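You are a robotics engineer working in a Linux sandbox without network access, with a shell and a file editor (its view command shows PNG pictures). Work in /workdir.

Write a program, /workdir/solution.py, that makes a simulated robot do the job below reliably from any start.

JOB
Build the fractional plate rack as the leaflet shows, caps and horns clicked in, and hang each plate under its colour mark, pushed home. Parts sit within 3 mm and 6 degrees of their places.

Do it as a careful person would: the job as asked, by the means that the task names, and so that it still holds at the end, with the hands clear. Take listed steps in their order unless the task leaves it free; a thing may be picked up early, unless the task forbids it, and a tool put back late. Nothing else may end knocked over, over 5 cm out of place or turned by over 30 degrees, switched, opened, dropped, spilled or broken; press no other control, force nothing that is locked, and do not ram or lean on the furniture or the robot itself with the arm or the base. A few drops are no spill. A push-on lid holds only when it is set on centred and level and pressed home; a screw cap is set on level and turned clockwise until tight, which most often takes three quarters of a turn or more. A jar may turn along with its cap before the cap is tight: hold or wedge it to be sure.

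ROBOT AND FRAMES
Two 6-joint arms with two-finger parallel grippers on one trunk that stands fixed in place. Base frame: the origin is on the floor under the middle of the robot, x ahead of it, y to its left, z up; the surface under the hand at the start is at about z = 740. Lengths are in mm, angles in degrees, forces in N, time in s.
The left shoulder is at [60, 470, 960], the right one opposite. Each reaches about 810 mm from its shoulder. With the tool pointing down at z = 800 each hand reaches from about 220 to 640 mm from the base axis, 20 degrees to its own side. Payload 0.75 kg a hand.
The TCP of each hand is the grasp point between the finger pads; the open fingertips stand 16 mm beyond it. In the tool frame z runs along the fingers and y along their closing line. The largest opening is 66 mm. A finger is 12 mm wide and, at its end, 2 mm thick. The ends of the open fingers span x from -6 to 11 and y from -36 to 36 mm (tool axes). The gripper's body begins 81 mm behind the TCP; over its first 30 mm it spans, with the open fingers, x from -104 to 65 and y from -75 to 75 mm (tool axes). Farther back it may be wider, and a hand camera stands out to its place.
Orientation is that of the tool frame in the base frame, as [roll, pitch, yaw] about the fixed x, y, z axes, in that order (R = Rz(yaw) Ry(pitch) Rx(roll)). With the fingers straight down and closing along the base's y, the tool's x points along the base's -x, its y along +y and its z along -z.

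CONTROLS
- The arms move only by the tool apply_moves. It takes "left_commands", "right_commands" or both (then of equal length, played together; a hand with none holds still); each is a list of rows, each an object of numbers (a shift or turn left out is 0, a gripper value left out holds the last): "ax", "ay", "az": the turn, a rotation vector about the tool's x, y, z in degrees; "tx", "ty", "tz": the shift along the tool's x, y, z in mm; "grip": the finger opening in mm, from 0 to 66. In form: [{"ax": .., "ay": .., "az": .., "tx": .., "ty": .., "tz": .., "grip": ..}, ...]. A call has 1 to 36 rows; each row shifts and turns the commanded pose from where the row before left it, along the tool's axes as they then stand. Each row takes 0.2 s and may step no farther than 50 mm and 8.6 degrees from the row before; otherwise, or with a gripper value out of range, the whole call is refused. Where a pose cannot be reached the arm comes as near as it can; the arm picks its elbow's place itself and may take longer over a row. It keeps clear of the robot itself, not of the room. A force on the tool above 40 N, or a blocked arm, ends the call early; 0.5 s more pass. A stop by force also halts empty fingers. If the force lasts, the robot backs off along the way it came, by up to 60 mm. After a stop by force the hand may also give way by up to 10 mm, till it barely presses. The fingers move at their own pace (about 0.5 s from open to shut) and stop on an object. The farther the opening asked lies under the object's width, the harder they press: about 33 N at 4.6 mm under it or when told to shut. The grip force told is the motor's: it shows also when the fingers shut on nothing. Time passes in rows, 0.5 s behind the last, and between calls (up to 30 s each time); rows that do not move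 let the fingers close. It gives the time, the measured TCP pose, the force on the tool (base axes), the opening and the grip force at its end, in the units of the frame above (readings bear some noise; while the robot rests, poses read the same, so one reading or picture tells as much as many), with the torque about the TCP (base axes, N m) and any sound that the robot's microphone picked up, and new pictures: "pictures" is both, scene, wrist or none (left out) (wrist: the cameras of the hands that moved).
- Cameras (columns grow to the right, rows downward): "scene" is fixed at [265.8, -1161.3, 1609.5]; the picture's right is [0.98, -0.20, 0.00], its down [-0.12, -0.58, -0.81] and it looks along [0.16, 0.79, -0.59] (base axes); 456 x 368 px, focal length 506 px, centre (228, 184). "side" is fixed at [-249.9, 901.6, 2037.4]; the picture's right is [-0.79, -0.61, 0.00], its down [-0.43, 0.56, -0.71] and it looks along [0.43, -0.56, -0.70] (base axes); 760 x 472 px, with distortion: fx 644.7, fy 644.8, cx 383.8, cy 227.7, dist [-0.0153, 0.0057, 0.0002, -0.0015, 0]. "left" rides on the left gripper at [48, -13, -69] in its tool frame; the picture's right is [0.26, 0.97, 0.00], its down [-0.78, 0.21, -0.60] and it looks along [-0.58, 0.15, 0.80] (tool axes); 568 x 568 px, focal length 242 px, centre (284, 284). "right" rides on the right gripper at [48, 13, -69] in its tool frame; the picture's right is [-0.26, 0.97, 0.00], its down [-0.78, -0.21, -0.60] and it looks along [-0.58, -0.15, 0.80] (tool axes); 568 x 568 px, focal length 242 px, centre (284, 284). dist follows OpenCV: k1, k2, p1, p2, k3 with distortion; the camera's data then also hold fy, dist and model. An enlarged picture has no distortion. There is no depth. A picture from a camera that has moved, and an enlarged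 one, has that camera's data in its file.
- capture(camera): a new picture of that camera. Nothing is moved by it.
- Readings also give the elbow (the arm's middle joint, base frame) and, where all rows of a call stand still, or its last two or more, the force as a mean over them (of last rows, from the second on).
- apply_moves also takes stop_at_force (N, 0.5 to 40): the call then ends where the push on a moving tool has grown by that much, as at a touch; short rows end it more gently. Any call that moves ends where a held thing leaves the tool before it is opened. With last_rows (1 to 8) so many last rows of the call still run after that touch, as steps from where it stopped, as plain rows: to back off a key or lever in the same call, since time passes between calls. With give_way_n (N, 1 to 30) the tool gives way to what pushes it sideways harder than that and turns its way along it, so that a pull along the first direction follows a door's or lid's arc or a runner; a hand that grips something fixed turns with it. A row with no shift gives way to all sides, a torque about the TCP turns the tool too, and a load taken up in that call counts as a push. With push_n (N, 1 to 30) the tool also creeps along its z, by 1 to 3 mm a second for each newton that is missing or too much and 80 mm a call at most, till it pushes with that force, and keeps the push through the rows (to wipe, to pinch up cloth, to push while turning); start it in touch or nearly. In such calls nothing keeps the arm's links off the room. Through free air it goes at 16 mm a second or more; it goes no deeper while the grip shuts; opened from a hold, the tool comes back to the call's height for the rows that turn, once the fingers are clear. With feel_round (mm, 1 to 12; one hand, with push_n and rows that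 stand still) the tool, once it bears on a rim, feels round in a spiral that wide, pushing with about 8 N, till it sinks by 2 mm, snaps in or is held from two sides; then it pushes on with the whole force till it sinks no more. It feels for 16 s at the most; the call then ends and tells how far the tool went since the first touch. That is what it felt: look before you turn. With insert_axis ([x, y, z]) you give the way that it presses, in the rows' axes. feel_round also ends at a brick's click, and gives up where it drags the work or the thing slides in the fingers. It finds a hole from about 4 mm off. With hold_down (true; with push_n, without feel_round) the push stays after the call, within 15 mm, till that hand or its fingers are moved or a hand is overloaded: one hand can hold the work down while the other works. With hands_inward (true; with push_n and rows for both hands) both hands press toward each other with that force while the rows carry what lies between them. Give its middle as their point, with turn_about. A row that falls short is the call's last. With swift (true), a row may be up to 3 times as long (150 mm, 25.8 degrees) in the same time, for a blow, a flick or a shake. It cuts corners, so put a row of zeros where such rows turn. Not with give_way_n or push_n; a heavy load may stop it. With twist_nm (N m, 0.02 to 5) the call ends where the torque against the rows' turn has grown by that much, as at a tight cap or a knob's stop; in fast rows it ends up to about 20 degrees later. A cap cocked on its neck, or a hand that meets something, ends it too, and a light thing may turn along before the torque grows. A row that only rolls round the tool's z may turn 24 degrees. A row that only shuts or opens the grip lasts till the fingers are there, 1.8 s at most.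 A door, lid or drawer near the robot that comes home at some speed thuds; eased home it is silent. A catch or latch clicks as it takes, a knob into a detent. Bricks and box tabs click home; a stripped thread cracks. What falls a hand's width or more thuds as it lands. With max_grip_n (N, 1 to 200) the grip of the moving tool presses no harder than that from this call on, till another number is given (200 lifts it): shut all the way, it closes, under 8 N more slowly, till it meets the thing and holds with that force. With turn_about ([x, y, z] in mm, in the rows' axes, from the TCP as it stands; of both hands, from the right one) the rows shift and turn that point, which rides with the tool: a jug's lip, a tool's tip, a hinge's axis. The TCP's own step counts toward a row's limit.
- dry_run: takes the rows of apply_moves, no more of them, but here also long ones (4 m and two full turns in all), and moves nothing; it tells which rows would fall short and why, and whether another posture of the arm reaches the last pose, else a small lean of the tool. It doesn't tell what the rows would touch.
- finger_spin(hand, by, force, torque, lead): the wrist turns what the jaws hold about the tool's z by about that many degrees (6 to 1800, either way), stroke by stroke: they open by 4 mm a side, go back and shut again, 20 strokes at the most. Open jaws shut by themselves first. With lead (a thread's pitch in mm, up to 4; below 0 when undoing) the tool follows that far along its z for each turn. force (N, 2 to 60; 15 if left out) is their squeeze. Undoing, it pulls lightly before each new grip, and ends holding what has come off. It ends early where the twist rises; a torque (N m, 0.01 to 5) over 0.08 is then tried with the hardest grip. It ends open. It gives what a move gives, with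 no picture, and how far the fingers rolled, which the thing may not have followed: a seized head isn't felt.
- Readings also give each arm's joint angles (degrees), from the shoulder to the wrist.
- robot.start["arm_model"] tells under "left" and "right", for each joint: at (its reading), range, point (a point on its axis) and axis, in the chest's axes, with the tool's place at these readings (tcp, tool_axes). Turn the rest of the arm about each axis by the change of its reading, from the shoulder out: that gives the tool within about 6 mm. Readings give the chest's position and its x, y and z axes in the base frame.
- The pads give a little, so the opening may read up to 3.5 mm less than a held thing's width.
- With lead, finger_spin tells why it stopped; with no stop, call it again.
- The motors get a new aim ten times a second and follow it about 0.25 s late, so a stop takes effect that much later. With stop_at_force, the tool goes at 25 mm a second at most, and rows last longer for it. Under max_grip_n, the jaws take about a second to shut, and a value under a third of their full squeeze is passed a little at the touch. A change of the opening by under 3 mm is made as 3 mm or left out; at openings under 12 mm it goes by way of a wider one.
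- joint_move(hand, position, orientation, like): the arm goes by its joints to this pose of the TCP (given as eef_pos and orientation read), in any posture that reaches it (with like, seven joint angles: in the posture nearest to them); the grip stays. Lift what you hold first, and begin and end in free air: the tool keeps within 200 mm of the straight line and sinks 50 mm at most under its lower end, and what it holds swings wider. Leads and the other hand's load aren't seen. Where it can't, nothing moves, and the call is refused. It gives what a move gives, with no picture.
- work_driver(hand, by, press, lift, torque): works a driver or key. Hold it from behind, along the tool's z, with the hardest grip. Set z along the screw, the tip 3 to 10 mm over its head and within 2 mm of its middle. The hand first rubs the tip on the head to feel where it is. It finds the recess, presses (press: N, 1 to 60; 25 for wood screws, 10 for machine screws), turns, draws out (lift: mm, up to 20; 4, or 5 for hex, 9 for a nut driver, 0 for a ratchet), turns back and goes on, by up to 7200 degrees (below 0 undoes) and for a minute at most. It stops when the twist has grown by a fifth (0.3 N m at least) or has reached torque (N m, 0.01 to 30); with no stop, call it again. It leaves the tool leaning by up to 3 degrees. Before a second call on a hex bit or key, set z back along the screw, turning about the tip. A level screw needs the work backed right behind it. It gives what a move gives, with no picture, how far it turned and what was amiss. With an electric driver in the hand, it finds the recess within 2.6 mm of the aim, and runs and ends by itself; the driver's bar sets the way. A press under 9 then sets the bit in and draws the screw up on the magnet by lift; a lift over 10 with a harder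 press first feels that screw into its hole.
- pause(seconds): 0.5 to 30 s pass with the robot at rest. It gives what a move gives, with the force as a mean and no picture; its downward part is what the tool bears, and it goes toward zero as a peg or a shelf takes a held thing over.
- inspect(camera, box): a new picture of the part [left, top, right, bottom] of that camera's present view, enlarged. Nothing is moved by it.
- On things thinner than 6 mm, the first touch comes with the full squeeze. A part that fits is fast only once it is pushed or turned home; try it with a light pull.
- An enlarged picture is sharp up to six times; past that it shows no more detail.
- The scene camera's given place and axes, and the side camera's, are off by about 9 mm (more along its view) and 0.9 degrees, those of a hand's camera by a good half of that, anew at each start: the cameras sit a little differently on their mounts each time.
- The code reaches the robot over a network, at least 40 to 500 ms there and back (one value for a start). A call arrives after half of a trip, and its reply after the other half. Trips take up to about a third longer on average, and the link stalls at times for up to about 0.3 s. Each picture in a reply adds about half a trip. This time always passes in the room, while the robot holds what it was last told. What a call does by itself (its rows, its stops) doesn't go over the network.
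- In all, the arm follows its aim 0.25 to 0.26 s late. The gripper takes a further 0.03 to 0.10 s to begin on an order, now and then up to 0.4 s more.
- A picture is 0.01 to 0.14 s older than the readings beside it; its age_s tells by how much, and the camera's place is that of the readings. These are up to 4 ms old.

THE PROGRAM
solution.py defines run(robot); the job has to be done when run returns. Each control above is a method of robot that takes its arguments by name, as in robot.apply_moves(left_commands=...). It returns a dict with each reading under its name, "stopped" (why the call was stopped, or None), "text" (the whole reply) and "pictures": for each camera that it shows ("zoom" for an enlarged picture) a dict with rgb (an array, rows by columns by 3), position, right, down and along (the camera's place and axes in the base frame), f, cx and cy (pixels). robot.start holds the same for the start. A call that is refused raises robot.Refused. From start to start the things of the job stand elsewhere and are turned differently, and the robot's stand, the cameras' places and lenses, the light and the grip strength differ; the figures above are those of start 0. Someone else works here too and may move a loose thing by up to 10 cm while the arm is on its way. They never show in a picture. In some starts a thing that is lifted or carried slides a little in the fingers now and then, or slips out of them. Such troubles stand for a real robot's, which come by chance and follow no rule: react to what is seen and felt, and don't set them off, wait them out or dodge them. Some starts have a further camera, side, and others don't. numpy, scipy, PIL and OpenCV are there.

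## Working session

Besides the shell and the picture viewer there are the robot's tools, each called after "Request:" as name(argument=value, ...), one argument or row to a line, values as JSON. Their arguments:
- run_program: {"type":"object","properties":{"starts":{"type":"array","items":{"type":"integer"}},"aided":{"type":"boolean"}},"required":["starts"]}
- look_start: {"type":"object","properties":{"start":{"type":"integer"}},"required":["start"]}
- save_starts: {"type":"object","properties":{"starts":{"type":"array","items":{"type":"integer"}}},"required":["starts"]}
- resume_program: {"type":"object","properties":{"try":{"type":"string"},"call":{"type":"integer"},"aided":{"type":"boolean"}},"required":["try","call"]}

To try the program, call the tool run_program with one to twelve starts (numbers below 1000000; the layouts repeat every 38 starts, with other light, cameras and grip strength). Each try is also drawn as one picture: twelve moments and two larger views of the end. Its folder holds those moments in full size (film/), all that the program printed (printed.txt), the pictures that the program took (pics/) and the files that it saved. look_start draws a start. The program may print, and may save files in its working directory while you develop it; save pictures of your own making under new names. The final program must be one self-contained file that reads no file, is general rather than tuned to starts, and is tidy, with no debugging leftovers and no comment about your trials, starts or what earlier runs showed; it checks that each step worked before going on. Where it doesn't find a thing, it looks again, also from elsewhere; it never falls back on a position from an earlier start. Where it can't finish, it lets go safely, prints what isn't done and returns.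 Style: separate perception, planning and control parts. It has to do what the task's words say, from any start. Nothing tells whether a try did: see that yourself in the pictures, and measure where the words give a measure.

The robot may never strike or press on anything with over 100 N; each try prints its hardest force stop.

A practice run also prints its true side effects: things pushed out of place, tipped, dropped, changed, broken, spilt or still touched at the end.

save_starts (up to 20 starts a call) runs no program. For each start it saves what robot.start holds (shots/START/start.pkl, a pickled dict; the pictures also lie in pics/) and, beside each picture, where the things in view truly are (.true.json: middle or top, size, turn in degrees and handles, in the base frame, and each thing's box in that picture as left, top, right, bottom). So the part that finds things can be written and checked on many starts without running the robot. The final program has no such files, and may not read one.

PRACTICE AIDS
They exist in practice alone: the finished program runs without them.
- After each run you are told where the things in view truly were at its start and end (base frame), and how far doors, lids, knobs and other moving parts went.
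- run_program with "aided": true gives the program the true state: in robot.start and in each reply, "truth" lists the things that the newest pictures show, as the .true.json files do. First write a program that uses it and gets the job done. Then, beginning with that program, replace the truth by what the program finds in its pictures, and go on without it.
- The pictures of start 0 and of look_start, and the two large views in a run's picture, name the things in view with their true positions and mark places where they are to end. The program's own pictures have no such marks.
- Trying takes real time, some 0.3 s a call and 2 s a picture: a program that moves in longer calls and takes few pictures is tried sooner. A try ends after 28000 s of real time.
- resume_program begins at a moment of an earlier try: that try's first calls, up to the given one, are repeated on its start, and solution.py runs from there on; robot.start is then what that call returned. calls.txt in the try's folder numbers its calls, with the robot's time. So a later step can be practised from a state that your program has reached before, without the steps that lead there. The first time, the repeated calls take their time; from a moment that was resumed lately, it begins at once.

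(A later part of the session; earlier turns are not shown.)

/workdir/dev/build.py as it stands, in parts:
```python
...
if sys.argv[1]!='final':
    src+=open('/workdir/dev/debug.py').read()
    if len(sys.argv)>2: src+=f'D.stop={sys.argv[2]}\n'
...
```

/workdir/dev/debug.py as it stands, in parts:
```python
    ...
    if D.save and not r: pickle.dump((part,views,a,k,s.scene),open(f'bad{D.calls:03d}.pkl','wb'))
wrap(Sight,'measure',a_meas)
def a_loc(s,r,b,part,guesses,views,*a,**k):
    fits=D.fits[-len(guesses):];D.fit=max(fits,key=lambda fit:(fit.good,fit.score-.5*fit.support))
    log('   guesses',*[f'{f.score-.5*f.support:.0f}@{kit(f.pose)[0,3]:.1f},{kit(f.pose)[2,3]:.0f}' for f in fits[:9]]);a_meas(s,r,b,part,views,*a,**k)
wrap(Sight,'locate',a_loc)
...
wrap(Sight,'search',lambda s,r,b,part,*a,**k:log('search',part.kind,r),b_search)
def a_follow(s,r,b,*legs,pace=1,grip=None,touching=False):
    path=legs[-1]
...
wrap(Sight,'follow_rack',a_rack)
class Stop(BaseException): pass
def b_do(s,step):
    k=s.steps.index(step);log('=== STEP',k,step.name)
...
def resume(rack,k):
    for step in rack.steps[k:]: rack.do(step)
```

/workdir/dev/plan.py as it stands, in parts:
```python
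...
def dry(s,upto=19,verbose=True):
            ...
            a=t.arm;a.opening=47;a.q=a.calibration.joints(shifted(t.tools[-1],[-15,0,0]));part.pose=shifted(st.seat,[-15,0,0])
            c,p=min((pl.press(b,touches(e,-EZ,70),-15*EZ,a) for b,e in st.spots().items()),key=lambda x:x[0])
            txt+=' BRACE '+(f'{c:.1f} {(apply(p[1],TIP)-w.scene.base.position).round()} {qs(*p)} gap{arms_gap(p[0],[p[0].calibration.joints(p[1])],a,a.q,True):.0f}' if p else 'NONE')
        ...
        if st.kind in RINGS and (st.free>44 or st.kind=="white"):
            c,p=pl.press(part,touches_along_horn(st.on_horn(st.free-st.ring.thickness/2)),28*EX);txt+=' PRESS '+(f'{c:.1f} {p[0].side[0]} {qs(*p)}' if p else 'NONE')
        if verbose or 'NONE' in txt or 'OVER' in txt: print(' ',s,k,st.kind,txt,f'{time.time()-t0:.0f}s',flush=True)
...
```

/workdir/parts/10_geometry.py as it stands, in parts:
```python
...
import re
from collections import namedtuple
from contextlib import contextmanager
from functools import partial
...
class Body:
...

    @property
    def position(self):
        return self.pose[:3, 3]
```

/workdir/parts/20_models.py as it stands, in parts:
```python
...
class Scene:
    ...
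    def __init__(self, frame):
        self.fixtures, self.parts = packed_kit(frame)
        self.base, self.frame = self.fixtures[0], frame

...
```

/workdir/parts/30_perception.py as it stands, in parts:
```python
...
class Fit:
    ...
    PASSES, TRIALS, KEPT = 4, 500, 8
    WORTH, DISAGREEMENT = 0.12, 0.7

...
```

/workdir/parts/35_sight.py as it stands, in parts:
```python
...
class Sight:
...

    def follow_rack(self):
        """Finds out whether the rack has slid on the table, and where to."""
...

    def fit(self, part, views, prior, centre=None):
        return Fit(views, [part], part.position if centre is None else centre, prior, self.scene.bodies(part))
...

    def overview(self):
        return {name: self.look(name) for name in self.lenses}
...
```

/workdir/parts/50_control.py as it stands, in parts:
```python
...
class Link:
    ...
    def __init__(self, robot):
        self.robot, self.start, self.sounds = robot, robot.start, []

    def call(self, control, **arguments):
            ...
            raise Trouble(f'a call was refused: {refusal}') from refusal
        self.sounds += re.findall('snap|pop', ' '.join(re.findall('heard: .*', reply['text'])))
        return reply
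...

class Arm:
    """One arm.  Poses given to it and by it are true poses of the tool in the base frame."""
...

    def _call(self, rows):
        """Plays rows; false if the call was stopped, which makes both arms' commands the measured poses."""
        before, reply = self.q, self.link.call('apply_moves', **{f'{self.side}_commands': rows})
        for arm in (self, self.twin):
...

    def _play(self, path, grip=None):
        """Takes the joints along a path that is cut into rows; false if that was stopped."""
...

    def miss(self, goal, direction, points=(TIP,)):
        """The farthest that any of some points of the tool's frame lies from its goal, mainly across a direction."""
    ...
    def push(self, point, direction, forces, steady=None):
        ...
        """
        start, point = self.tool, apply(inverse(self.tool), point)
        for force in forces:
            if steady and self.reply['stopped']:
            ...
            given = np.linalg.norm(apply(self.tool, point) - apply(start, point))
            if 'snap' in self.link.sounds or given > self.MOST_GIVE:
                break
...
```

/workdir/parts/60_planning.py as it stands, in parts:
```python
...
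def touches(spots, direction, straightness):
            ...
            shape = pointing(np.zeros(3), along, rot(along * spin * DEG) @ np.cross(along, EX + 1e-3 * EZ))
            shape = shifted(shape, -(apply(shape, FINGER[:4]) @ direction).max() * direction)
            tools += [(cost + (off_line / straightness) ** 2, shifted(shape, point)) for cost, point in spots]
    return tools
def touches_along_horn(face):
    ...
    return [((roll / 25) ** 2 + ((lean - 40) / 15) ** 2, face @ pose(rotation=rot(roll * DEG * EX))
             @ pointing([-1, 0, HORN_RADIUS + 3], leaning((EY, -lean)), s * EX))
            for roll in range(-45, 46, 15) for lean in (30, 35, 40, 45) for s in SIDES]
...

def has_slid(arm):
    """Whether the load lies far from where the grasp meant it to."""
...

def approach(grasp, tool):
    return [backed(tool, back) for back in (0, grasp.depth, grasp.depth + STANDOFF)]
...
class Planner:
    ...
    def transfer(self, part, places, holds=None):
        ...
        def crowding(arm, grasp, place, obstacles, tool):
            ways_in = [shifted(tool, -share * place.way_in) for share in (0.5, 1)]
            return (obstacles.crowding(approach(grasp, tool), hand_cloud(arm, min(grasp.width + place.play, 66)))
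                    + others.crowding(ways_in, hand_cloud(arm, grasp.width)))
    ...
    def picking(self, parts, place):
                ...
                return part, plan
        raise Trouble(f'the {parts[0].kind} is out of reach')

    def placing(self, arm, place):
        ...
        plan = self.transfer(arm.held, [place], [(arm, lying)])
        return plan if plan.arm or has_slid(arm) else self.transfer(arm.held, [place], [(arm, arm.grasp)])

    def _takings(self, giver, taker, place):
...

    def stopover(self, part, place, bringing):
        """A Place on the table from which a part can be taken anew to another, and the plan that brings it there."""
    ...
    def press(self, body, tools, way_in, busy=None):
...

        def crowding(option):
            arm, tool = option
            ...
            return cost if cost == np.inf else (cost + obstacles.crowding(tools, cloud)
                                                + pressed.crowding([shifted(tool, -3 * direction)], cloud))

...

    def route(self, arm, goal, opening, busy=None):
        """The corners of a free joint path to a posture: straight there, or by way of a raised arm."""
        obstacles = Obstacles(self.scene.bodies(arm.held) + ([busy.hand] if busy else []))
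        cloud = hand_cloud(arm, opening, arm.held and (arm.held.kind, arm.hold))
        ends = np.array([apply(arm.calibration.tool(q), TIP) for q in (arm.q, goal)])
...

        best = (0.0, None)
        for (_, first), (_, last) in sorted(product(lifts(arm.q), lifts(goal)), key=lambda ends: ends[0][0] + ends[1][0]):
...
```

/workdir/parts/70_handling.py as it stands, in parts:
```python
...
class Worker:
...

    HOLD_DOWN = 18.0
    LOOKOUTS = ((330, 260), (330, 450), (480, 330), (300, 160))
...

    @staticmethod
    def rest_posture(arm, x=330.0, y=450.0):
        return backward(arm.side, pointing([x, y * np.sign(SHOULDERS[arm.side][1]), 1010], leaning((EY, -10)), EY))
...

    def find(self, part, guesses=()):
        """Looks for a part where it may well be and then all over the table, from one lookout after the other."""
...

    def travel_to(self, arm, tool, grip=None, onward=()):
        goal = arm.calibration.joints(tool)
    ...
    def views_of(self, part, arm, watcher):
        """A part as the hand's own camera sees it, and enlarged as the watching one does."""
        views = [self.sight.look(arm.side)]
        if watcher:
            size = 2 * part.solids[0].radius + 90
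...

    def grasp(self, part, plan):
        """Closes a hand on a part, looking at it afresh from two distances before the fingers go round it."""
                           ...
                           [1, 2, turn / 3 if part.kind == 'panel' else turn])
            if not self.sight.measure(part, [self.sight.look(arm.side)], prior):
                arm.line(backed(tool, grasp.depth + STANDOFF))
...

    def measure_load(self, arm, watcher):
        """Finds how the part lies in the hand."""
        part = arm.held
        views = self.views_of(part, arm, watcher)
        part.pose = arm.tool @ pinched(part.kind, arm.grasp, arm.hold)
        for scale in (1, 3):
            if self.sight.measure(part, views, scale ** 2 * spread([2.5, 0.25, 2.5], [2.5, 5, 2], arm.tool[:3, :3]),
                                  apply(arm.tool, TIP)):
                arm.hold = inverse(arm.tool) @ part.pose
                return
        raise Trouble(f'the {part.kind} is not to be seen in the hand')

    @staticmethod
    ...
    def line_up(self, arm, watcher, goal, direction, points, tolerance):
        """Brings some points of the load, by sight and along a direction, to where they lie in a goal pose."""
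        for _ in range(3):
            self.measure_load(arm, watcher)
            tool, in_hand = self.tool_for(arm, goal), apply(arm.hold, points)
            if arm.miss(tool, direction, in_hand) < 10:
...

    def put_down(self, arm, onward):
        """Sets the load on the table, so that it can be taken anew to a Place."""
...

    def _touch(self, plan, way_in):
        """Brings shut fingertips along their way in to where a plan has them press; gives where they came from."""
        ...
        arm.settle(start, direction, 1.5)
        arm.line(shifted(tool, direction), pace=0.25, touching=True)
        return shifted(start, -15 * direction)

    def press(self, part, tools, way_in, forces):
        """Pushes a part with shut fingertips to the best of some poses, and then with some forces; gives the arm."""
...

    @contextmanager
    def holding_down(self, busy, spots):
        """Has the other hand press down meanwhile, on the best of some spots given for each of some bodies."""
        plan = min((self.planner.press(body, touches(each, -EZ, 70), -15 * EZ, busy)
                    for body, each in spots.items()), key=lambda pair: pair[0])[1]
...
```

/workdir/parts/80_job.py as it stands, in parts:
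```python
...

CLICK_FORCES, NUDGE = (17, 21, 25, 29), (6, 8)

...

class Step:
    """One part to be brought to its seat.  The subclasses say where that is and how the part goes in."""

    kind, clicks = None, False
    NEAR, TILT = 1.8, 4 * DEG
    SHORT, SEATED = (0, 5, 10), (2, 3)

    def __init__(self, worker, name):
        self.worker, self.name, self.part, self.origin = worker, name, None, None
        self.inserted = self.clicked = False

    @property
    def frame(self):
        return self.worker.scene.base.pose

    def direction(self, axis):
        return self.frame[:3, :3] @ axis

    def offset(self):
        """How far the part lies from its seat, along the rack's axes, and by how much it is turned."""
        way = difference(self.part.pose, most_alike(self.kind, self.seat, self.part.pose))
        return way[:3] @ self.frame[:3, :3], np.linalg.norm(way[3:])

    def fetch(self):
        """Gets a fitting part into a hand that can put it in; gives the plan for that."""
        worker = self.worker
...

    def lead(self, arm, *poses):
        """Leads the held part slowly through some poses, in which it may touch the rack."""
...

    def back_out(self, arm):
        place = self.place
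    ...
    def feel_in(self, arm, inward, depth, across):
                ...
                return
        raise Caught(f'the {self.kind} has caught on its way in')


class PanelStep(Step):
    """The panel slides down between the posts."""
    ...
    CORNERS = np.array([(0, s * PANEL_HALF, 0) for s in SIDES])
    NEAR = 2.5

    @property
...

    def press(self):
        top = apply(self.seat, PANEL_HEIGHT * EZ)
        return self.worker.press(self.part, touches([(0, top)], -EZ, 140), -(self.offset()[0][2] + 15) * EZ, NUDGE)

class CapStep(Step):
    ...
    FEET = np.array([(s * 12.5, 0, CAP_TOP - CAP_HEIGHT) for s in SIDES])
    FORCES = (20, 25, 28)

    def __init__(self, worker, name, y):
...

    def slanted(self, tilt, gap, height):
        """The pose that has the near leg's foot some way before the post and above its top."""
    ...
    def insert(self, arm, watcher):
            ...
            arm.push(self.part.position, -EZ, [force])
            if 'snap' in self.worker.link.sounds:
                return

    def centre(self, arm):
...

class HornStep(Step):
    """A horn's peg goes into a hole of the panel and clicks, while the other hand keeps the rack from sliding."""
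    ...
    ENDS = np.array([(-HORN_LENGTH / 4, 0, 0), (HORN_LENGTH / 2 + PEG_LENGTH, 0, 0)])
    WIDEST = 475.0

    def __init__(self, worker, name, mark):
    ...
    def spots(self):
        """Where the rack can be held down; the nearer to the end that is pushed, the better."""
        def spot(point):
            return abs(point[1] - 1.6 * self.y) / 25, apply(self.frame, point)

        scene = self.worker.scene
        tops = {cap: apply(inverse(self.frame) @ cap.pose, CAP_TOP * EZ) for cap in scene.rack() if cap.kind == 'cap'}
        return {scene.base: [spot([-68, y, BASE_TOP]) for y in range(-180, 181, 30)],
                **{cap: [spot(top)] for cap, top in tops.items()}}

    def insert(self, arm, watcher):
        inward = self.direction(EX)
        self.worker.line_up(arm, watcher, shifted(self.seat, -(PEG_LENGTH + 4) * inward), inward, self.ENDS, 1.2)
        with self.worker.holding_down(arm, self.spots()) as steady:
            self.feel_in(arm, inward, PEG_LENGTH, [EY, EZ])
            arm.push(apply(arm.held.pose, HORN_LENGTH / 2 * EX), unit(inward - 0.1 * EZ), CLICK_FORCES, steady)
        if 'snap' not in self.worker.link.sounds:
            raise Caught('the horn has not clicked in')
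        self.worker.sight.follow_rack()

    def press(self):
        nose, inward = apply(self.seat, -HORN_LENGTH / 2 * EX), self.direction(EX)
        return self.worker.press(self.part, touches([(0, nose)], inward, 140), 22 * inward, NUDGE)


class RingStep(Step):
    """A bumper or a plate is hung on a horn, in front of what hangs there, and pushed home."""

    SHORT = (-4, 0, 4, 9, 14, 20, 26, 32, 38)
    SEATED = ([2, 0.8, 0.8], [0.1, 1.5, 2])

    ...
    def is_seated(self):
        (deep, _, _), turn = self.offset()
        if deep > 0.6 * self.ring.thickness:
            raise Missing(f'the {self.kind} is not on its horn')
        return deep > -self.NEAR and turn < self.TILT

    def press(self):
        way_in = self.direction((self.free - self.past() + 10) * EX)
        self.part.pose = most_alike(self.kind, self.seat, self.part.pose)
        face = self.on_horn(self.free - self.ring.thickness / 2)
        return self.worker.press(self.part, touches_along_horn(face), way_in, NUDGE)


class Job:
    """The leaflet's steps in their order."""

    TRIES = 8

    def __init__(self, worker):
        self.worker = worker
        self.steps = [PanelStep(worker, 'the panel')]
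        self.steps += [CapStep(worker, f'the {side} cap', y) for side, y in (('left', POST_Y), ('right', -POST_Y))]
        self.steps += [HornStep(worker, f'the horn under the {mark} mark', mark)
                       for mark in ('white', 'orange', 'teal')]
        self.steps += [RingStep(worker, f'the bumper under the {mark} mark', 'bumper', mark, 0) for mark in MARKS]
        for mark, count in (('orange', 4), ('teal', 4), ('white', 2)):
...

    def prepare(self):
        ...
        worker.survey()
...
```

```bash
cd /workdir && cp -r parts parts_v2 && cat > /tmp/e1.py <<'E'
from ed import *
sub('parts/30_perception.py',"WORTH, DISAGREEMENT = 0.12, 0.7","WORTH, DISAGREEMENT = 0.12, 0.8")
sub('parts/10_geometry.py',"from collections import namedtuple\nfrom contextlib import contextmanager","from collections import Counter, namedtuple\nfrom contextlib import contextmanager, suppress")

# ---- sight
f='parts/35_sight.py'
sub(f,'''    def follow_rack(self):''','''    def close_up(self, name, part):
        return self.look(name, cube(apply(part.pose, part.solids[0].centre), 2 * part.solids[0].radius + 90))

    def follow_rack(self):''')
between(f,"    def fit(self, part, views, prior, centre=None):","    def overview(self):",'''    def locate(self, part, guesses, views, prior, pivot=None):
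        """Updates a part's pose from the best of some guesses; false if none fits, or only another such part does."""
        others = self.scene.bodies(part)
        fits = [Fit(views, [part.at(guess)], guess[:3, 3] if pivot is None else pivot, prior, others)
                for guess in guesses]
        fit = max(fits, key=lambda fit: (fit.good, fit.score - 0.5 * fit.support))
        found = fit.good and all(np.linalg.norm(other.position - fit.pose[:3, 3]) > 2.4
                                 for other in others if other.kind == part.kind)
        if found:
            part.pose = fit.pose
        return found

''')

# ---- control
f='parts/50_control.py'
sub(f,"robot, robot.start, []","robot, robot.start, Counter()")
sub(f,"self.robot, self.start, self.sounds =","self.robot, self.start, self.heard =")
between(f,"        self.sounds += re.findall","class Arm:",'''        self.heard.update(re.findall('snap|pop', ' '.join(re.findall('heard: .*', reply['text']))))
        return reply


''')
sub(f,"def _call(self, rows):","def _call(self, rows, **options):")
sub(f,"**{f'{self.side}_commands': rows})","**{f'{self.side}_commands': rows}, **options)")
between(f,"    def _play(self, path, grip=None):","    def miss(self",'''    def _play(self, path, grip=None, **options):
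        """Takes the joints along a path that is cut into rows; false if that was stopped.

        The fingers close as it begins, or open as it ends.
        """
        rows = self.drive.moving(np.vstack([self.q, path]))
        if grip is not None:
            rows[0 if grip < self.opening else max(len(rows) - 3, 0)]['grip'] = grip
        return all(self._call(rows[first:first + self.MOST_ROWS], **options)
                   for first in range(0, len(rows), self.MOST_ROWS))

    def follow(self, *legs, pace=1.0, touching=False, **options):
        """Goes along joint paths, and back the same way if it meets something hard.

        `touching` says that the hand or its load may end on something.
        """
        start, path = self.q, np.vstack([self._timed(leg, pace) for leg in legs])
        if not self._play(path, **options):
            passed = path[:np.linalg.norm(path - self.q, axis=1).argmin()]
            self._play(self._timed([self.q, *passed[::-1], start], pace))
            raise Trouble(f'the {self.side} arm has met something')
        if not touching and 'out of reach' not in self.reply['text']:
            self.drive.learn(self.q)

    def line(self, *goals, pace=0.5, **options):
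        legs = [self._straight(start, goal) for start, goal in zip([self.tool, *goals], goals)]
        self.follow(*legs, pace=pace, **options)

''')
sub(f,"        start, point = self.tool, apply(inverse(self.tool), point)\n","        start, point, snaps = self.tool, apply(inverse(self.tool), point), self.link.heard['snap']\n")
sub(f,"if 'snap' in self.link.sounds or given","if self.link.heard['snap'] > snaps or given")

# ---- planning
f='parts/60_planning.py'
sub(f,'''            shape = shifted(shape, -(apply(shape, FINGER[:4]) @ direction).max() * direction)
''','''            corners = apply(shape, np.r_[FINGER[:4], FINGER[:4] * np.array([1, -1, 1])])
            shape = shifted(shape, -np.average(corners, axis=0, weights=np.exp(2 * corners @ direction)))
''')
sub(f,"HORN_RADIUS + 3]","HORN_RADIUS + 4.5]")
sub(f,"for share in (0.5, 1)]\n            return (obstacles","for share in (0, 0.5, 1)]\n            return (obstacles")
between(f,"def has_slid(arm):","def approach(",'''def has_slid(kind, hold, before):
    """Whether a part lies in the hand far from where it lay before."""
    way = difference(hold, most_alike(kind, before, hold))
    return np.linalg.norm(way[:3]) > 8 or np.linalg.norm(way[3:]) > 12 * DEG


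''')
sub(f,'''        return plan if plan.arm or has_slid(arm) else self.transfer(arm.held, [place], [(arm, arm.grasp)])
''','''        if plan.arm or has_slid(arm.held.kind, arm.hold, inverse(arm.grasp.tool)):
            return plan
        return self.transfer(arm.held, [place], [(arm, arm.grasp)])
''')
between(f,"    def stopover(self","        def crowding(option):",'''    def stops(self, part):
        """The free Places on the table where a part can be put down."""
        around, skin = Obstacles(self.scene.bodies(part)), SKINS[part.kind]
        for rest, x, y in product(resting_poses(part.kind), (300, 340), (0, -60, 60)):
            where = on_table(x, y, 0) @ rest
            if around.room(shifted(where, 21 * EZ), (skin, np.full(len(skin), 20.0))) == 1:
                yield Place(where, -LIFTS[part.kind] * EZ, seat=False)

    def stopover(self, part, place, bringing):
        """A Place on the table from which a part can be taken anew to another, and the plan that brings it there."""
        best = (np.inf, None, NO_TRANSFER)
        for stop in self.stops(part):
            plan = bringing(stop)
            if plan.cost < best[0]:
                onward = self.transfer(part, [stop._replace(play=APPROACH_PLAY), place]).cost
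                best = min(best, (plan.cost + onward, stop, plan), key=lambda option: option[0])
                if onward < 1.5 and best[0] < 8:
                    break
        return best[1:]

    def press(self, body, where, tools, way_in, busy=None):
        """The cost, the arm and the best of some (cost, pose) of the tool to press a body to where it belongs.

        A `busy` arm stays where it is.
        """
        direction, arms = unit(way_in), [arm for arm in self.arms.values() if arm is not busy]
        obstacles = Obstacles(self.scene.bodies(body) + ([busy.hand] if busy else []))
        pressed = Obstacles([body.at(where)])
        options = [(cost + strain(arm, tool, shifted(tool, -way_in)), (arm, tool))
                   for (cost, tool), arm in product(tools, arms)]

''')
sub(f,"pressed.crowding([shifted(tool, -3 * direction)], cloud)","pressed.crowding([shifted(tool, -3.5 * direction)], cloud)")
sub(f,"self.route(other, goal, 66, arm)" if False else "    def route(self, arm, goal, opening, busy=None):","    def route(self, arm, goal, grip=None, busy=None):")
between(f,"        cloud = hand_cloud(arm, opening, arm.held and","        best = (0.0, None)",'''        cloud = hand_cloud(arm, min(arm.opening, 66 if grip is None else grip), arm.held and (arm.held.kind, arm.hold))
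        ends = np.array([apply(arm.calibration.tool(q), TIP) for q in (arm.q, goal)])

        def room(corners):
            share = min(arms_gap(arm, sampled(corners), busy, busy.q, bare=True) / 25, 1.0) if busy else 1.0
            for tool in map(arm.calibration.tool, sampled(corners)):
                from_ends = np.linalg.norm(ends - apply(tool, TIP), axis=1)
                if from_ends[0] > 8 or np.linalg.norm(difference(tool, arm.tool)[3:]) > 4 * DEG:
                    share = min(share, obstacles.room(tool, cloud, np.clip(0.3 + from_ends.min() / 20, 0, 3.5)))
                if share < 0:
                    break
            return share

        def lifts(q):
            tool = arm.calibration.tool(q)
            inward = unit((SHOULDERS[arm.side] - tool[:3, 3]) * [1, 1, 0])
            shifts = [height * (EZ + share * inward) for height, share in ((40, 0.4), (90, 0.4), (100, 0), (170, 0.3))]
            shifts += [-120 * tool[:3, 2], 60 * EZ + 130 * inward]
            ways = [(np.linalg.norm(shift), shifted(tool, shift)) for shift in shifts]
            return [(0, q), (200, q - 20 * DEG * np.eye(6)[1])] + [
                (far, arm.calibration.joints(way)) for far, way in ways if strain(arm, way) < np.inf]

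''')

# ---- handling
f='parts/70_handling.py'
sub(f,"HOLD_DOWN = 18.0","HOLD_DOWN, NUDGES, LIGHT_TOUCH = 18.0, (6, 8), 18.0")
between(f,"    def find(self, part, guesses=()):","    def travel_to(",'''    def stand_back(self, *lookout):
        """Takes both hands, open, to their rest or to a pair of lookouts; the lower one goes first."""
        for arm in sorted(self.arms.values(), key=lambda arm: arm.tool[2, 3]):
            goal = self.rest_posture(arm, *lookout)
            if abs(goal - arm.q).max() > 3 * DEG:
                self.travel(arm, goal, 66)

    def find(self, part, guesses=()):
        """Looks for a part where it may well be and then all over the table, from one lookout after the other."""
        for lookout in (None, *self.LOOKOUTS):
            if lookout:
                self.stand_back(*lookout)
            views = self.sight.overview()
            if (guesses and self.sight.locate(part, guesses, list(views.values()), spread(4, 5))
                    or self.sight.search(part, views)):
                part.way_out = LIFTS[part.kind] * EZ
                return
        raise Trouble(f'the {part.kind} is nowhere to be seen')

    def travel(self, arm, goal, grip=None, onward=()):
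        """Goes to a posture by a free route; an empty other hand makes way for that and for the onward poses."""
        other = arm.twin
        corners = self.planner.route(arm, goal, grip, other if other.held else None)
        postures = [q for q in (*sampled(corners, 8 * DEG), *map(arm.calibration.joints, onward)) if q is not None]
        if not other.held and arms_gap(arm, postures, other, other.q) < Planner.ARMS_GAP:
            other.follow(self.planner.route(other, self.rest_posture(other)))
        arm.follow(corners, grip=grip)

''')
between(f,"        views = [self.sight.look(arm.side)]\n        if watcher:","    def grasp(self",'''        return [self.sight.look(arm.side)] + ([self.sight.close_up(watcher, part)] if watcher else [])

''')
sub(f,"if not self.sight.measure(part, [self.sight.look(arm.side)], prior):","if not self.sight.locate(part, [part.pose], [self.sight.look(arm.side)], prior):")
between(f,"    def measure_load(self","    @staticmethod\n    def tool_for",'''    def measure_load(self, arm, watcher):
        """Finds how the part lies in the hand: about as it lay before, or else swung round the fingertips."""
        part, views = arm.held, self.views_of(arm.held, arm, watcher)
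        part.pose, tip = arm.tool @ pinched(part.kind, arm.grasp, arm.hold), apply(arm.tool, TIP)
        prior = spread([2.5, 0.25, 2.5], [2.5, 5, 2], arm.tool[:3, :3])
        swung = [motion(np.r_[0, 0, 0, turn * DEG * arm.tool[:3, 1]], tip) @ part.pose for turn in range(-75, 76, 25)]
        if not (self.sight.locate(part, [part.pose], views, prior, tip)
                or self.sight.locate(part, swung, views, 7 * prior, tip)):
            raise Trouble(f'the {part.kind} is not to be seen in the hand')
        arm.hold = inverse(arm.tool) @ part.pose

''')
sub(f,'''        for _ in range(3):
            self.measure_load(arm, watcher)
            tool, in_hand''','''        planned = arm.hold
        for _ in range(3):
            self.measure_load(arm, watcher)
            if has_slid(arm.held.kind, arm.hold, planned):
                raise Trouble(f'the {arm.held.kind} has slid in the fingers')
            tool, in_hand''')
between(f,"    def put_down(self","    def _touch(",'''    def _set_down(self, plan, place):
        arm, part, watcher = plan.arm, plan.arm.held, self.carry(plan, place)
        self.line_up(arm, watcher, shifted(place.pose, -0.3 * place.way_in), -EZ, np.zeros((1, 3)), 1.5)
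        arm.line(self.tool_for(arm, place.pose), pace=0.2, touching=True)
        self.let_go(arm)
        part.pose, part.way_out = most_alike(part.kind, place.pose, part.pose), -place.way_in

    def put_down(self, arm, onward):
        """Sets the load on the table, so that it can be taken anew to a Place."""
        place, plan = self.planner.stopover(arm.held, onward, partial(self.planner.placing, arm))
        if place is None:
            raise Trouble(f'the {arm.held.kind} cannot be brought to its place')
        self._set_down(plan, place)

    def put_back(self, arm, origin):
        """Lets go of the load where it came from, or else on a free spot of the table."""
        for place in (Place(origin, -arm.held.way_out, seat=False), *self.planner.stops(arm.held)):
            plan = self.planner.placing(arm, place)
            if plan.arm:
                return self._set_down(plan, place)
        raise Trouble(f'the {arm.held.kind} cannot be put down')

''')
sub(f,"pace=0.25, touching=True)\n        return shifted","pace=0.25, touching=True, stop_at_force=self.LIGHT_TOUCH)\n        return shifted")
between(f,"    def press(self, part","    @contextmanager",'''    def press(self, part, seat, tools, way_in):
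        """Pushes a part into its seat with shut fingertips, in the best of some poses; gives the arm."""
        plan = self.planner.press(part, seat, tools, way_in)[1]
        if plan is None:
            raise Trouble(f'neither hand can press the {part.kind}')
        arm, start = plan[0], self._touch(plan, way_in)
        arm.push(apply(arm.tool, TIP), unit(way_in), self.NUDGES)
        part.pose = seat
        arm.line(start)
        return arm

''')
sub(f,"self.planner.press(body, touches(each","self.planner.press(body, body.pose, touches(each")

# ---- job
f='parts/80_job.py'
between(f,"CLICK_FORCES, NUDGE","    @property\n    def frame",'''class Step:
    """One part to be brought to its seat.  The subclasses say where that is and how the part goes in.

    `inserted`: the part sits in its guides.  `short`: it has yet to be pushed home there.
    """

    kind, clicks = None, False
    NEAR, TILT = 1.8, 4 * DEG
    SHORTFALLS, PLAY = (0, 5, 10), (2, 3)

    def __init__(self, worker, name):
        self.worker, self.name = worker, name
        self.part = self.origin = self.arm = None
        self.inserted = self.short = False
        self.snaps = np.inf

    @property
    def done(self):
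        return bool(self.part and self.part.built)

    @property
    def clicked(self):
        return self.clicks and self.worker.link.heard['snap'] > self.snaps

''')
between(f,"    def fetch(self):","    def lead(self",'''    def spares(self):
        return [part for part in self.worker.scene.parts if part.kind == self.kind and not part.built]

    def fetch(self):
        """Gets a fitting part into a hand that can put it in; gives the plan for that."""
        worker = self.worker
        for _ in range(3):
            if not (self.part and worker.holder(self.part)):
                self.part, plan = worker.planner.picking(self.spares(), self.place)
                self.origin = self.part.pose
                worker.pick_up(self.part, plan)
            arm = worker.holder(self.part)
            plan = worker.planner.placing(arm, self.place)
            if plan.arm:
                return plan
            (worker.hand_over if self.kind in ROUND else worker.put_down)(arm, self.place)
        raise Trouble(f'the {self.kind} cannot be brought to its place')

    def put_in(self):
        """Fetches the part and inserts it; one that has not gone in is drawn back, one that has clicked never is."""
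        worker, plan = self.worker, self.fetch()
        self.arm, watcher = plan.arm, worker.carry(plan, self.place)
        self.snaps = worker.link.heard['snap']
        try:
            self.insert(self.arm, watcher)
        except Trouble:
            if not self.clicked:
                self.back_out()
                raise
        self.inserted, self.short = True, self.kind in RINGS
        if self.arm.held:
            worker.let_go(self.arm)

    def back_out(self):
        place, arm = self.place, self.arm
        if arm.held:
            out, start = -unit(place.way_in), place.pose[:3, 3] - place.way_in
            arm.line(shifted(arm.tool, max((start - self.part.position) @ out, 0) * out))

    def attempt(self):
        """Goes on with the step from where it stands, and looks whether the part is then in its seat."""
        if not self.inserted:
            self.put_in()
        if self.short:
            self.arm, self.short = self.press(), False
        self.part.pose = self.own_seat()
        self.check(self.worker.views_of(self.part, self.arm, self.worker.watch(self.arm, self.part, self.seat)))

    def check(self, views):
        part = self.part
        if not self.worker.sight.locate(part, self.nearly_seated(), views, spread(*self.PLAY)):
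            raise Missing(f'the {self.kind} is not to be seen in its place')
        if self.is_seated():
            part.pose, part.built, part.firm = self.own_seat(), True, True
        elif self.clicks:
            raise Missing(f'the {self.kind} is not in its seat')
        self.short = not part.built

    def is_seated(self):
        shift, turn = self.offset()
        return np.linalg.norm(shift) < self.NEAR and turn < self.TILT

    def nearly_seated(self):
        return [shifted(self.own_seat(), -back * unit(self.place.way_in)) for back in self.SHORTFALLS]

    def recover(self):
        """Finds out where the rack and the part are after a trouble."""
        worker, part = self.worker, self.part
        worker.sight.follow_rack()
        if part and not worker.holder(part):
            worker.find(part, [guess for guess in (self.origin, *self.nearly_seated())
                               if np.linalg.norm(guess[:2, 3] - part.position[:2]) < 50])
            self.inserted = self.arm is not None and self.is_inserted()
            self.short = self.inserted and not self.clicks

    def is_inserted(self):
        if self.clicks:
            return self.clicked and self.is_seated()
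        (shift, turn), inward = self.offset(), unit(self.place.way_in) @ self.frame[:3, :3]
        return (np.linalg.norm(np.cross(shift, inward)) < 5 and -shift @ inward < self.SHORTFALLS[-1] + 2
                and turn < 25 * DEG)

''')
sub(f,'''    def offset(self):''','''    def own_seat(self):
        """The seat, turned as the part lies."""
        return most_alike(self.kind, self.seat, self.part.pose)

    def offset(self):''')
sub(f,"difference(self.part.pose, most_alike(self.kind, self.seat, self.part.pose))","difference(self.part.pose, self.own_seat())")
between(f,"    def back_out(self, arm):","class PanelStep","\n")
sub(f,"raise Caught(","raise Trouble(",0)
sub(f,"    NEAR = 2.5\n","    NEAR, SHORTFALLS = 2.5, (0, 5, 10, 25, 40)\n")
sub(f,"return self.worker.press(self.part, touches([(0, top)], -EZ, 140), -(self.offset()[0][2] + 15) * EZ, NUDGE)",
"way_in = -(self.offset()[0][2] + 15) * EZ\n        return self.worker.press(self.part, self.seat, touches([(0, top)], -EZ, 140), way_in)")
sub(f,"    FORCES = (20, 25, 28)\n","    NEAR, TILT, FORCES = 3.0, 8 * DEG, (20, 24, 28)\n")
sub(f,'''    def slanted(self, tilt''','''    def spares(self):
        """Caps lie anywhere on the table, so one may have yet to be found."""
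        if not super().spares():
            cap = Part('cap', np.eye(4))
            self.worker.find(cap)
            self.worker.scene.parts.append(cap)
        return super().spares()

    def slanted(self, tilt''')
sub(f,'''            if 'snap' in self.worker.link.sounds:
                return
''','''            if self.clicked:
                return
        raise Trouble('the cap has not clicked in')
''')
between(f,'''
    def press(self):
        top = apply(self.seat, CAP_TOP''',"class HornStep","\n\n")
sub(f,"    WIDEST = 475.0\n","    NEAR, TILT, FORCES = 3.0, 6 * DEG, (17, 21, 25, 29, 33)\n    WIDEST = 475.0\n")
between(f,'''        """Where the rack can be held down''',"class RingStep",'''        """Where the rack can be held down; the nearer to the end that is pushed, the better."""
        def row(x, z, reach, cost):
            return [(cost + abs(y - 1.6 * self.y) / 25, apply(self.frame, [x, y, z])) for y in range(-reach, reach + 1, 30)]

        scene = self.worker.scene
        return {scene.base: row(-68, BASE_TOP, 180, 0), scene.panel: row(0, BASE_TOP + PANEL_HEIGHT, 135, 3)}

    def insert(self, arm, watcher):
        inward = self.direction(EX)
        self.worker.line_up(arm, watcher, shifted(self.seat, -(PEG_LENGTH + 4) * inward), inward, self.ENDS, 1.2)
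        with self.worker.holding_down(arm, self.spots()) as steady:
            self.feel_in(arm, inward)
            arm.push(apply(arm.held.pose, HORN_LENGTH / 2 * EX), unit(inward - 0.1 * EZ), self.FORCES, steady)
        if not self.clicked:
            raise Trouble('the horn has not clicked in')
        self.worker.sight.follow_rack()

    def feel_in(self, arm, inward):
        """Leads the peg into its hole; where it bears on the rim, sways it across till it sinks."""
        seated = self.worker.tool_for(arm, self.seat)
        sways = [[self.direction(s * wide * axis) for s in (-1, 1, 0)] for wide in (2, 3.5) for axis in (EY, EZ)]
        for sway in [[0 * EX], *sways]:
            arm.line(*(shifted(seated, aside) for aside in sway), pace=0.1, touching=True)
            if (seated[:3, 3] - arm.tool[:3, 3]) @ inward < PEG_LENGTH - 4:
                return
        raise Trouble('the horn has caught on its way in')


''')
sub(f,"    SHORT = (-4,","    SHORTFALLS = (-4,")
sub(f,"    SEATED = ([2,","    PLAY = ([2,")
sub(f,'''        if deep > 0.6 * self.ring.thickness:
            raise Missing(f'the {self.kind} is not on its horn')
''','')
s=open(f).read();s=s[:s.index("        self.part.pose = most_alike(self.kind, self.seat, self.part.pose)\n        face")]+'''        face = self.on_horn(self.free - self.ring.thickness / 2)
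        return self.worker.press(self.part, self.own_seat(), touches_along_horn(face), way_in)


class Job:
    """The leaflet's steps in their order."""

    TRIES = 8

    def __init__(self, worker):
        self.worker = worker
        self.steps = [PanelStep(worker, 'the panel')]
        self.steps += [CapStep(worker, f'the {side} cap', y) for side, y in (('left', POST_Y), ('right', -POST_Y))]
        self.outermost = self.steps[1:]
        self.steps += [HornStep(worker, f'the horn under the {mark} mark', mark)
                       for mark in ('white', 'orange', 'teal')]
        self.steps += [RingStep(worker, f'the bumper under the {mark} mark', 'bumper', mark, 0) for mark in MARKS]
        for mark, count in (('orange', 4), ('teal', 4), ('white', 2)):
            self.steps += [RingStep(worker, f'{mark} plate {k + 1}', mark, mark,
                                    RINGS['bumper'].thickness + k * RINGS[mark].thickness) for k in range(count)]
            self.outermost.append(self.steps[-1])

    def prepare(self):
        """Finds the kit, the panel, and those of the caps that are in view."""
        worker = self.worker
        worker.survey()
        worker.find(worker.scene.panel)
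        for _ in range(2):
            cap = Part('cap', np.eye(4))
            if worker.sight.search(cap, worker.sight.overview()):
                worker.scene.parts.append(cap)

    def do(self, step, troubled=False):
        for _ in range(self.TRIES):
            try:
                if troubled:
                    step.recover()
                    troubled = False
                step.attempt()
                if step.done:
                    return
            except Trouble as trouble:
                print(f'{step.name}: {trouble}')
                troubled = True
        raise Trouble(f'{step.name} could not be put in')

    def review(self, steps):
        """Looks whether the parts of some finished steps are still in their seats, and puts back those that are not."""
        for step in steps:
            self.worker.stand_back(*Worker.LOOKOUTS[-1])
            step.part.built = step.part.firm = False
            with suppress(Missing):
                step.check([self.worker.sight.close_up(side, step.part) for side in SHOULDERS])
            if not step.done:
                self.do(step, troubled=not step.short)

    def build(self):
        for step in self.steps:
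            if not step.done:
                self.do(step)
            if self.worker.link.heard.pop('pop', 0):
                self.review([other for other in self.steps if other.clicks and other.done])
        self.review(self.outermost)

    def leave(self):
        """Puts down what is still in a hand, and takes the hands clear of the rack."""
        worker = self.worker
        for step in self.steps:
            for _ in range(3):
                if step.part and worker.holder(step.part):
                    with suppress(Trouble):
                        worker.put_back(worker.holder(step.part), step.origin)
        if worker.planner and not any(arm.held for arm in worker.arms.values()):
            with suppress(Trouble):
                worker.stand_back()


def run(robot):
    job = Job(Worker(robot))
    try:
        job.prepare()
        job.build()
    except Trouble as trouble:
        print(f'Stopped: {trouble}.')
    job.leave()
    undone = [step.name for step in job.steps if not step.done]
    print('Not done: ' + ', '.join(undone) + '.' if undone else 'The rack is built and every plate hangs in its place.')
'''
open(f,'w').write(s)
sub('parts/20_models.py',"self.base, self.frame = self.fixtures[0], frame","self.base, self.panel, self.frame = self.fixtures[0], self.parts[0], frame")

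f='dev/debug.py'
sub(f,"wrap(Sight,'measure',a_meas)\n","")
sub(f,"    log('   guesses',","    if len(guesses)>1: log('   guesses',")
sub(f,"def a_follow(s,r,b,*legs,pace=1,grip=None,touching=False):","def a_follow(s,r,b,*legs,touching=False,**k):")
sub(f,"def b_do(s,step):","def b_do(s,step,**k):")
sub(f,"    for step in rack.steps[k:]: rack.do(step)","    try: rack.build()\n    except Trouble as e: print('Stopped',e)\n    rack.leave()")
sub(f,"class Stop(BaseException)","wrap(Job,'review',None,lambda s,st:log('=== REVIEW',len(st)))\nclass Stop(BaseException)")
sub('dev/plan.py',"pl.press(b,touches","pl.press(b,b.pose,touches")
sub('dev/plan.py',"pl.press(part,touches","pl.press(part,part.pose,touches")
E
./py /tmp/e1.py && ./py dev/build.py dev 19 && sed -n '/^class Step/,/^class PanelStep/p' parts/80_job.py | tail -22; (UPTO=7 ./py dev/plan.py 0 3 > /tmp/p1.txt &) ; UPTO=7 ./py dev/plan.py 2 10; sleep 5; cat /tmp/p1.txt
```

```text
        """Finds out where the rack and the part are after a trouble."""
        worker, part = self.worker, self.part
        worker.sight.follow_rack()
        if part and not worker.holder(part):
            worker.find(part, [guess for guess in (self.origin, *self.nearly_seated())
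                               if np.linalg.norm(guess[:2, 3] - part.position[:2]) < 50])
            self.inserted = self.arm is not None and self.is_inserted()
            self.short = self.inserted and not self.clicks

    def is_inserted(self):
        if self.clicks:
            return self.clicked and self.is_seated()
        (shift, turn), inward = self.offset(), unit(self.place.way_in) @ self.frame[:3, :3]
        return (np.linalg.norm(np.cross(shift, inward)) < 5 and -shift @ inward < self.SHORTFALLS[-1] + 2
                and turn < 25 * DEG)

    def lead(self, arm, *poses):
        """Leads the held part slowly through some poses, in which it may touch the rack."""
        arm.line(*(self.worker.tool_for(arm, goal) for goal in poses), pace=0.2, touching=True)


class PanelStep(Step):
start 2 -20
  2 0 panel 10.2 r w12 37,37,59,-73z0.1,0.6,-0.8 80,47,41,-85z0.1,0.6,-0.8 0s
  2 1 cap 0.2 r w30 114,0,38,87z0.0,0.0,-1.0 69,0,61,-27z0.0,0.0,-1.0 STOPOVER [300.   0. 751.] 0.0 r w30 69,0,61,-27z0.0,-0.0,-1.0 > 0.1 l w30 81,-7,46,33z0.0,-0.2,-1.0 70,-9,66,59z0.0,-0.2,-1.0 1s
  2 2 cap 0.3 r w30 92,0,50,97z0.0,0.0,-1.0 70,0,72,-56z0.0,0.0,-1.0 0s
  2 3 horn 3.1 r w47 92,-11,31,25z0.3,0.0,-0.9 89,-21,44,59z0.3,0.0,-0.9 BRACE 9.7 [-65.  27.  15.] 84,-30,24,19z0.2,-0.5,-0.9 gap49 4s
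  2 4 horn 0.0 r w47 67,0,64,5z0.0,0.0,-1.0 HANDOVER 110,106,53,46z0.0,1.0,-0.3 > 2.8 l w47 89,-31,34,37z0.2,-0.7,-0.7 > 1.2 l w47 96,84,55,59z0.9,0.1,-0.5 BRACE 8.0 [  3.  77. 115.] 61,41,36,-23z0.2,0.7,-0.7 gap49 6s
  2 5 horn 3.1 r w47 81,-14,38,34z0.3,0.0,-0.9 68,-13,47,60z0.3,0.2,-0.9 BRACE 6.7 [-67. 150.  12.] 100,-10,28,-79z0.2,-0.3,-1.0 gap64 4s
  2 6 bumper 0.6 r w8 117,0,46,-80z0.0,0.0,-1.0 56,37,47,-64z0.0,0.6,-0.8 PRESS 0.3 l 86,41,44,11z0.6,0.0,-0.8 0s
start 10 30
  10 0 panel 8.1 l w12 35,-37,60,72z0.1,-0.6,-0.8 79,-47,41,84z0.1,-0.6,-0.8 0s
  10 1 cap 0.0 r w30 117,0,37,-9z0.0,0.0,-1.0 69,0,61,-27z0.0,0.0,-1.0 STOPOVER [300.   0. 751.] 0.0 r w30 69,0,61,-27z0.0,0.0,-1.0 > 0.0 l w30 69,0,61,27z0.0,0.0,-1.0 72,0,71,57z0.0,0.0,-1.0 1s
  10 2 cap 0.3 r w30 104,15,41,-85z-0.0,0.2,-1.0 68,9,67,-58z0.0,0.2,-1.0 0s
  10 3 horn 2.8 r w47 92,-44,32,60z0.5,-0.2,-0.9 85,-35,44,76z0.5,0.0,-0.9 BRACE 9.6 [  3. -45. 113.] 61,-47,50,-12z0.0,-0.7,-0.7 gap43 4s
  10 4 horn 0.0 r w47 66,11,63,2z0.0,0.2,-1.0 HANDOVER 110,106,53,46z0.0,1.0,-0.3 > 3.0 l w47 89,-31,34,37z0.2,-0.7,-0.7 > 1.4 l w47 108,92,52,51z0.9,0.1,-0.5 BRACE 9.0 [ -3.  78. 115.] 59,72,30,41z0.2,0.9,-0.5 gap48 6s
  10 5 horn 0.3 r w47 59,33,61,0z0.0,0.5,-0.9 HANDOVER 110,106,53,46z0.0,1.0,-0.3 > 2.7 l w47 89,-31,34,37z0.2,-0.7,-0.7 > 1.1 l w47 85,81,53,57z0.9,0.0,-0.5 BRACE 4.4 [  3. -13. 115.] 60,47,50,-32z0.0,0.7,-0.7 gap61 5s
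  10 6 bumper 2.2 r w8 115,0,47,-74z-0.0,-0.0,-1.0 48,49,43,110z0.0,0.8,-0.6 PRESS 0.4 l 97,45,38,9z0.6,0.0,-0.8 1s
start 0 -120
  0 0 panel 2.1 r w12 49,28,61,-74z0.1,0.5,-0.9 86,34,44,-79z0.1,0.5,-0.9 0s
  0 1 cap 5.0 r w30 131,110,29,29z0.4,0.5,-0.8 49,37,54,115z0.0,0.6,-0.8 0s
  0 2 cap 0.7 r w30 59,8,46,-22z0.3,0.2,-0.9 94,23,57,-88z0.0,0.3,-0.9 0s
  0 3 horn 3.2 r w47 93,24,33,-27z0.3,0.2,-0.9 106,-21,34,51z0.3,0.0,-0.9 BRACE 9.0 [-65.  -2.  15.] 59,-44,23,23z0.2,-0.7,-0.7 gap53 3s
  0 4 horn 3.2 r w47 97,40,33,-33z0.3,0.3,-0.9 66,-13,48,62z0.3,0.2,-0.9 BRACE 7.9 [-66. 184.  14.] 109,124,36,126z0.8,-0.3,-0.6 gap31 4s
  0 5 horn 3.2 r w47 91,-9,31,20z0.3,0.0,-0.9 85,-20,46,59z0.3,0.0,-0.9 BRACE 7.1 [-67. 150.  12.] 79,-3,38,-93z0.2,-0.3,-1.0 gap45 2s
  0 6 bumper 0.2 r w8 113,23,55,55z0.0,0.3,-0.9 62,16,59,-52z0.0,0.3,-0.9 PRESS 0.2 r 64,-43,54,-9z0.6,0.0,-0.8 1s
start 3 -70
  3 0 panel 4.3 r w12 38,26,64,-68z0.1,0.5,-0.9 80,31,45,-73z0.1,0.5,-0.9 0s
  3 1 cap 9.6 r w30 117,72,54,-148z-0.2,0.7,-0.6 37,46,51,-67z0.0,0.8,-0.6 0s
  3 2 cap 0.5 r w30 140,7,34,16z-0.2,-0.0,-1.0 73,-9,76,-55z-0.0,-0.2,-1.0 0s
  3 3 horn 3.2 r w47 87,-12,34,28z0.3,0.0,-0.9 97,-21,39,55z0.3,0.0,-0.9 BRACE 9.2 [-65.  27.  15.] 71,-21,29,7z0.2,-0.5,-0.9 gap46 3s
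  3 4 horn 0.0 r w47 68,0,63,0z0.0,0.0,-1.0 HANDOVER 110,106,53,46z0.0,1.0,-0.3 > 2.7 l w47 89,-31,34,37z0.2,-0.7,-0.7 > 1.1 l w47 88,83,52,55z0.9,-0.0,-0.5 BRACE 7.0 [  3. 107. 115.] 54,45,51,-28z0.0,0.7,-0.7 gap57 7s
  3 5 horn 3.3 r w47 96,-7,29,16z0.3,0.0,-0.9 83,-13,39,59z0.3,0.2,-0.9 BRACE 6.5 [-67. 150.  12.] 91,-6,32,-87z0.2,-0.3,-1.0 gap65 3s
  3 6 bumper 0.3 r w8 117,25,51,60z0.0,0.3,-0.9 60,26,53,-57z0.0,0.5,-0.9 PRESS 0.3 l 75,46,49,5z0.6,0.0,-0.8 1s
```

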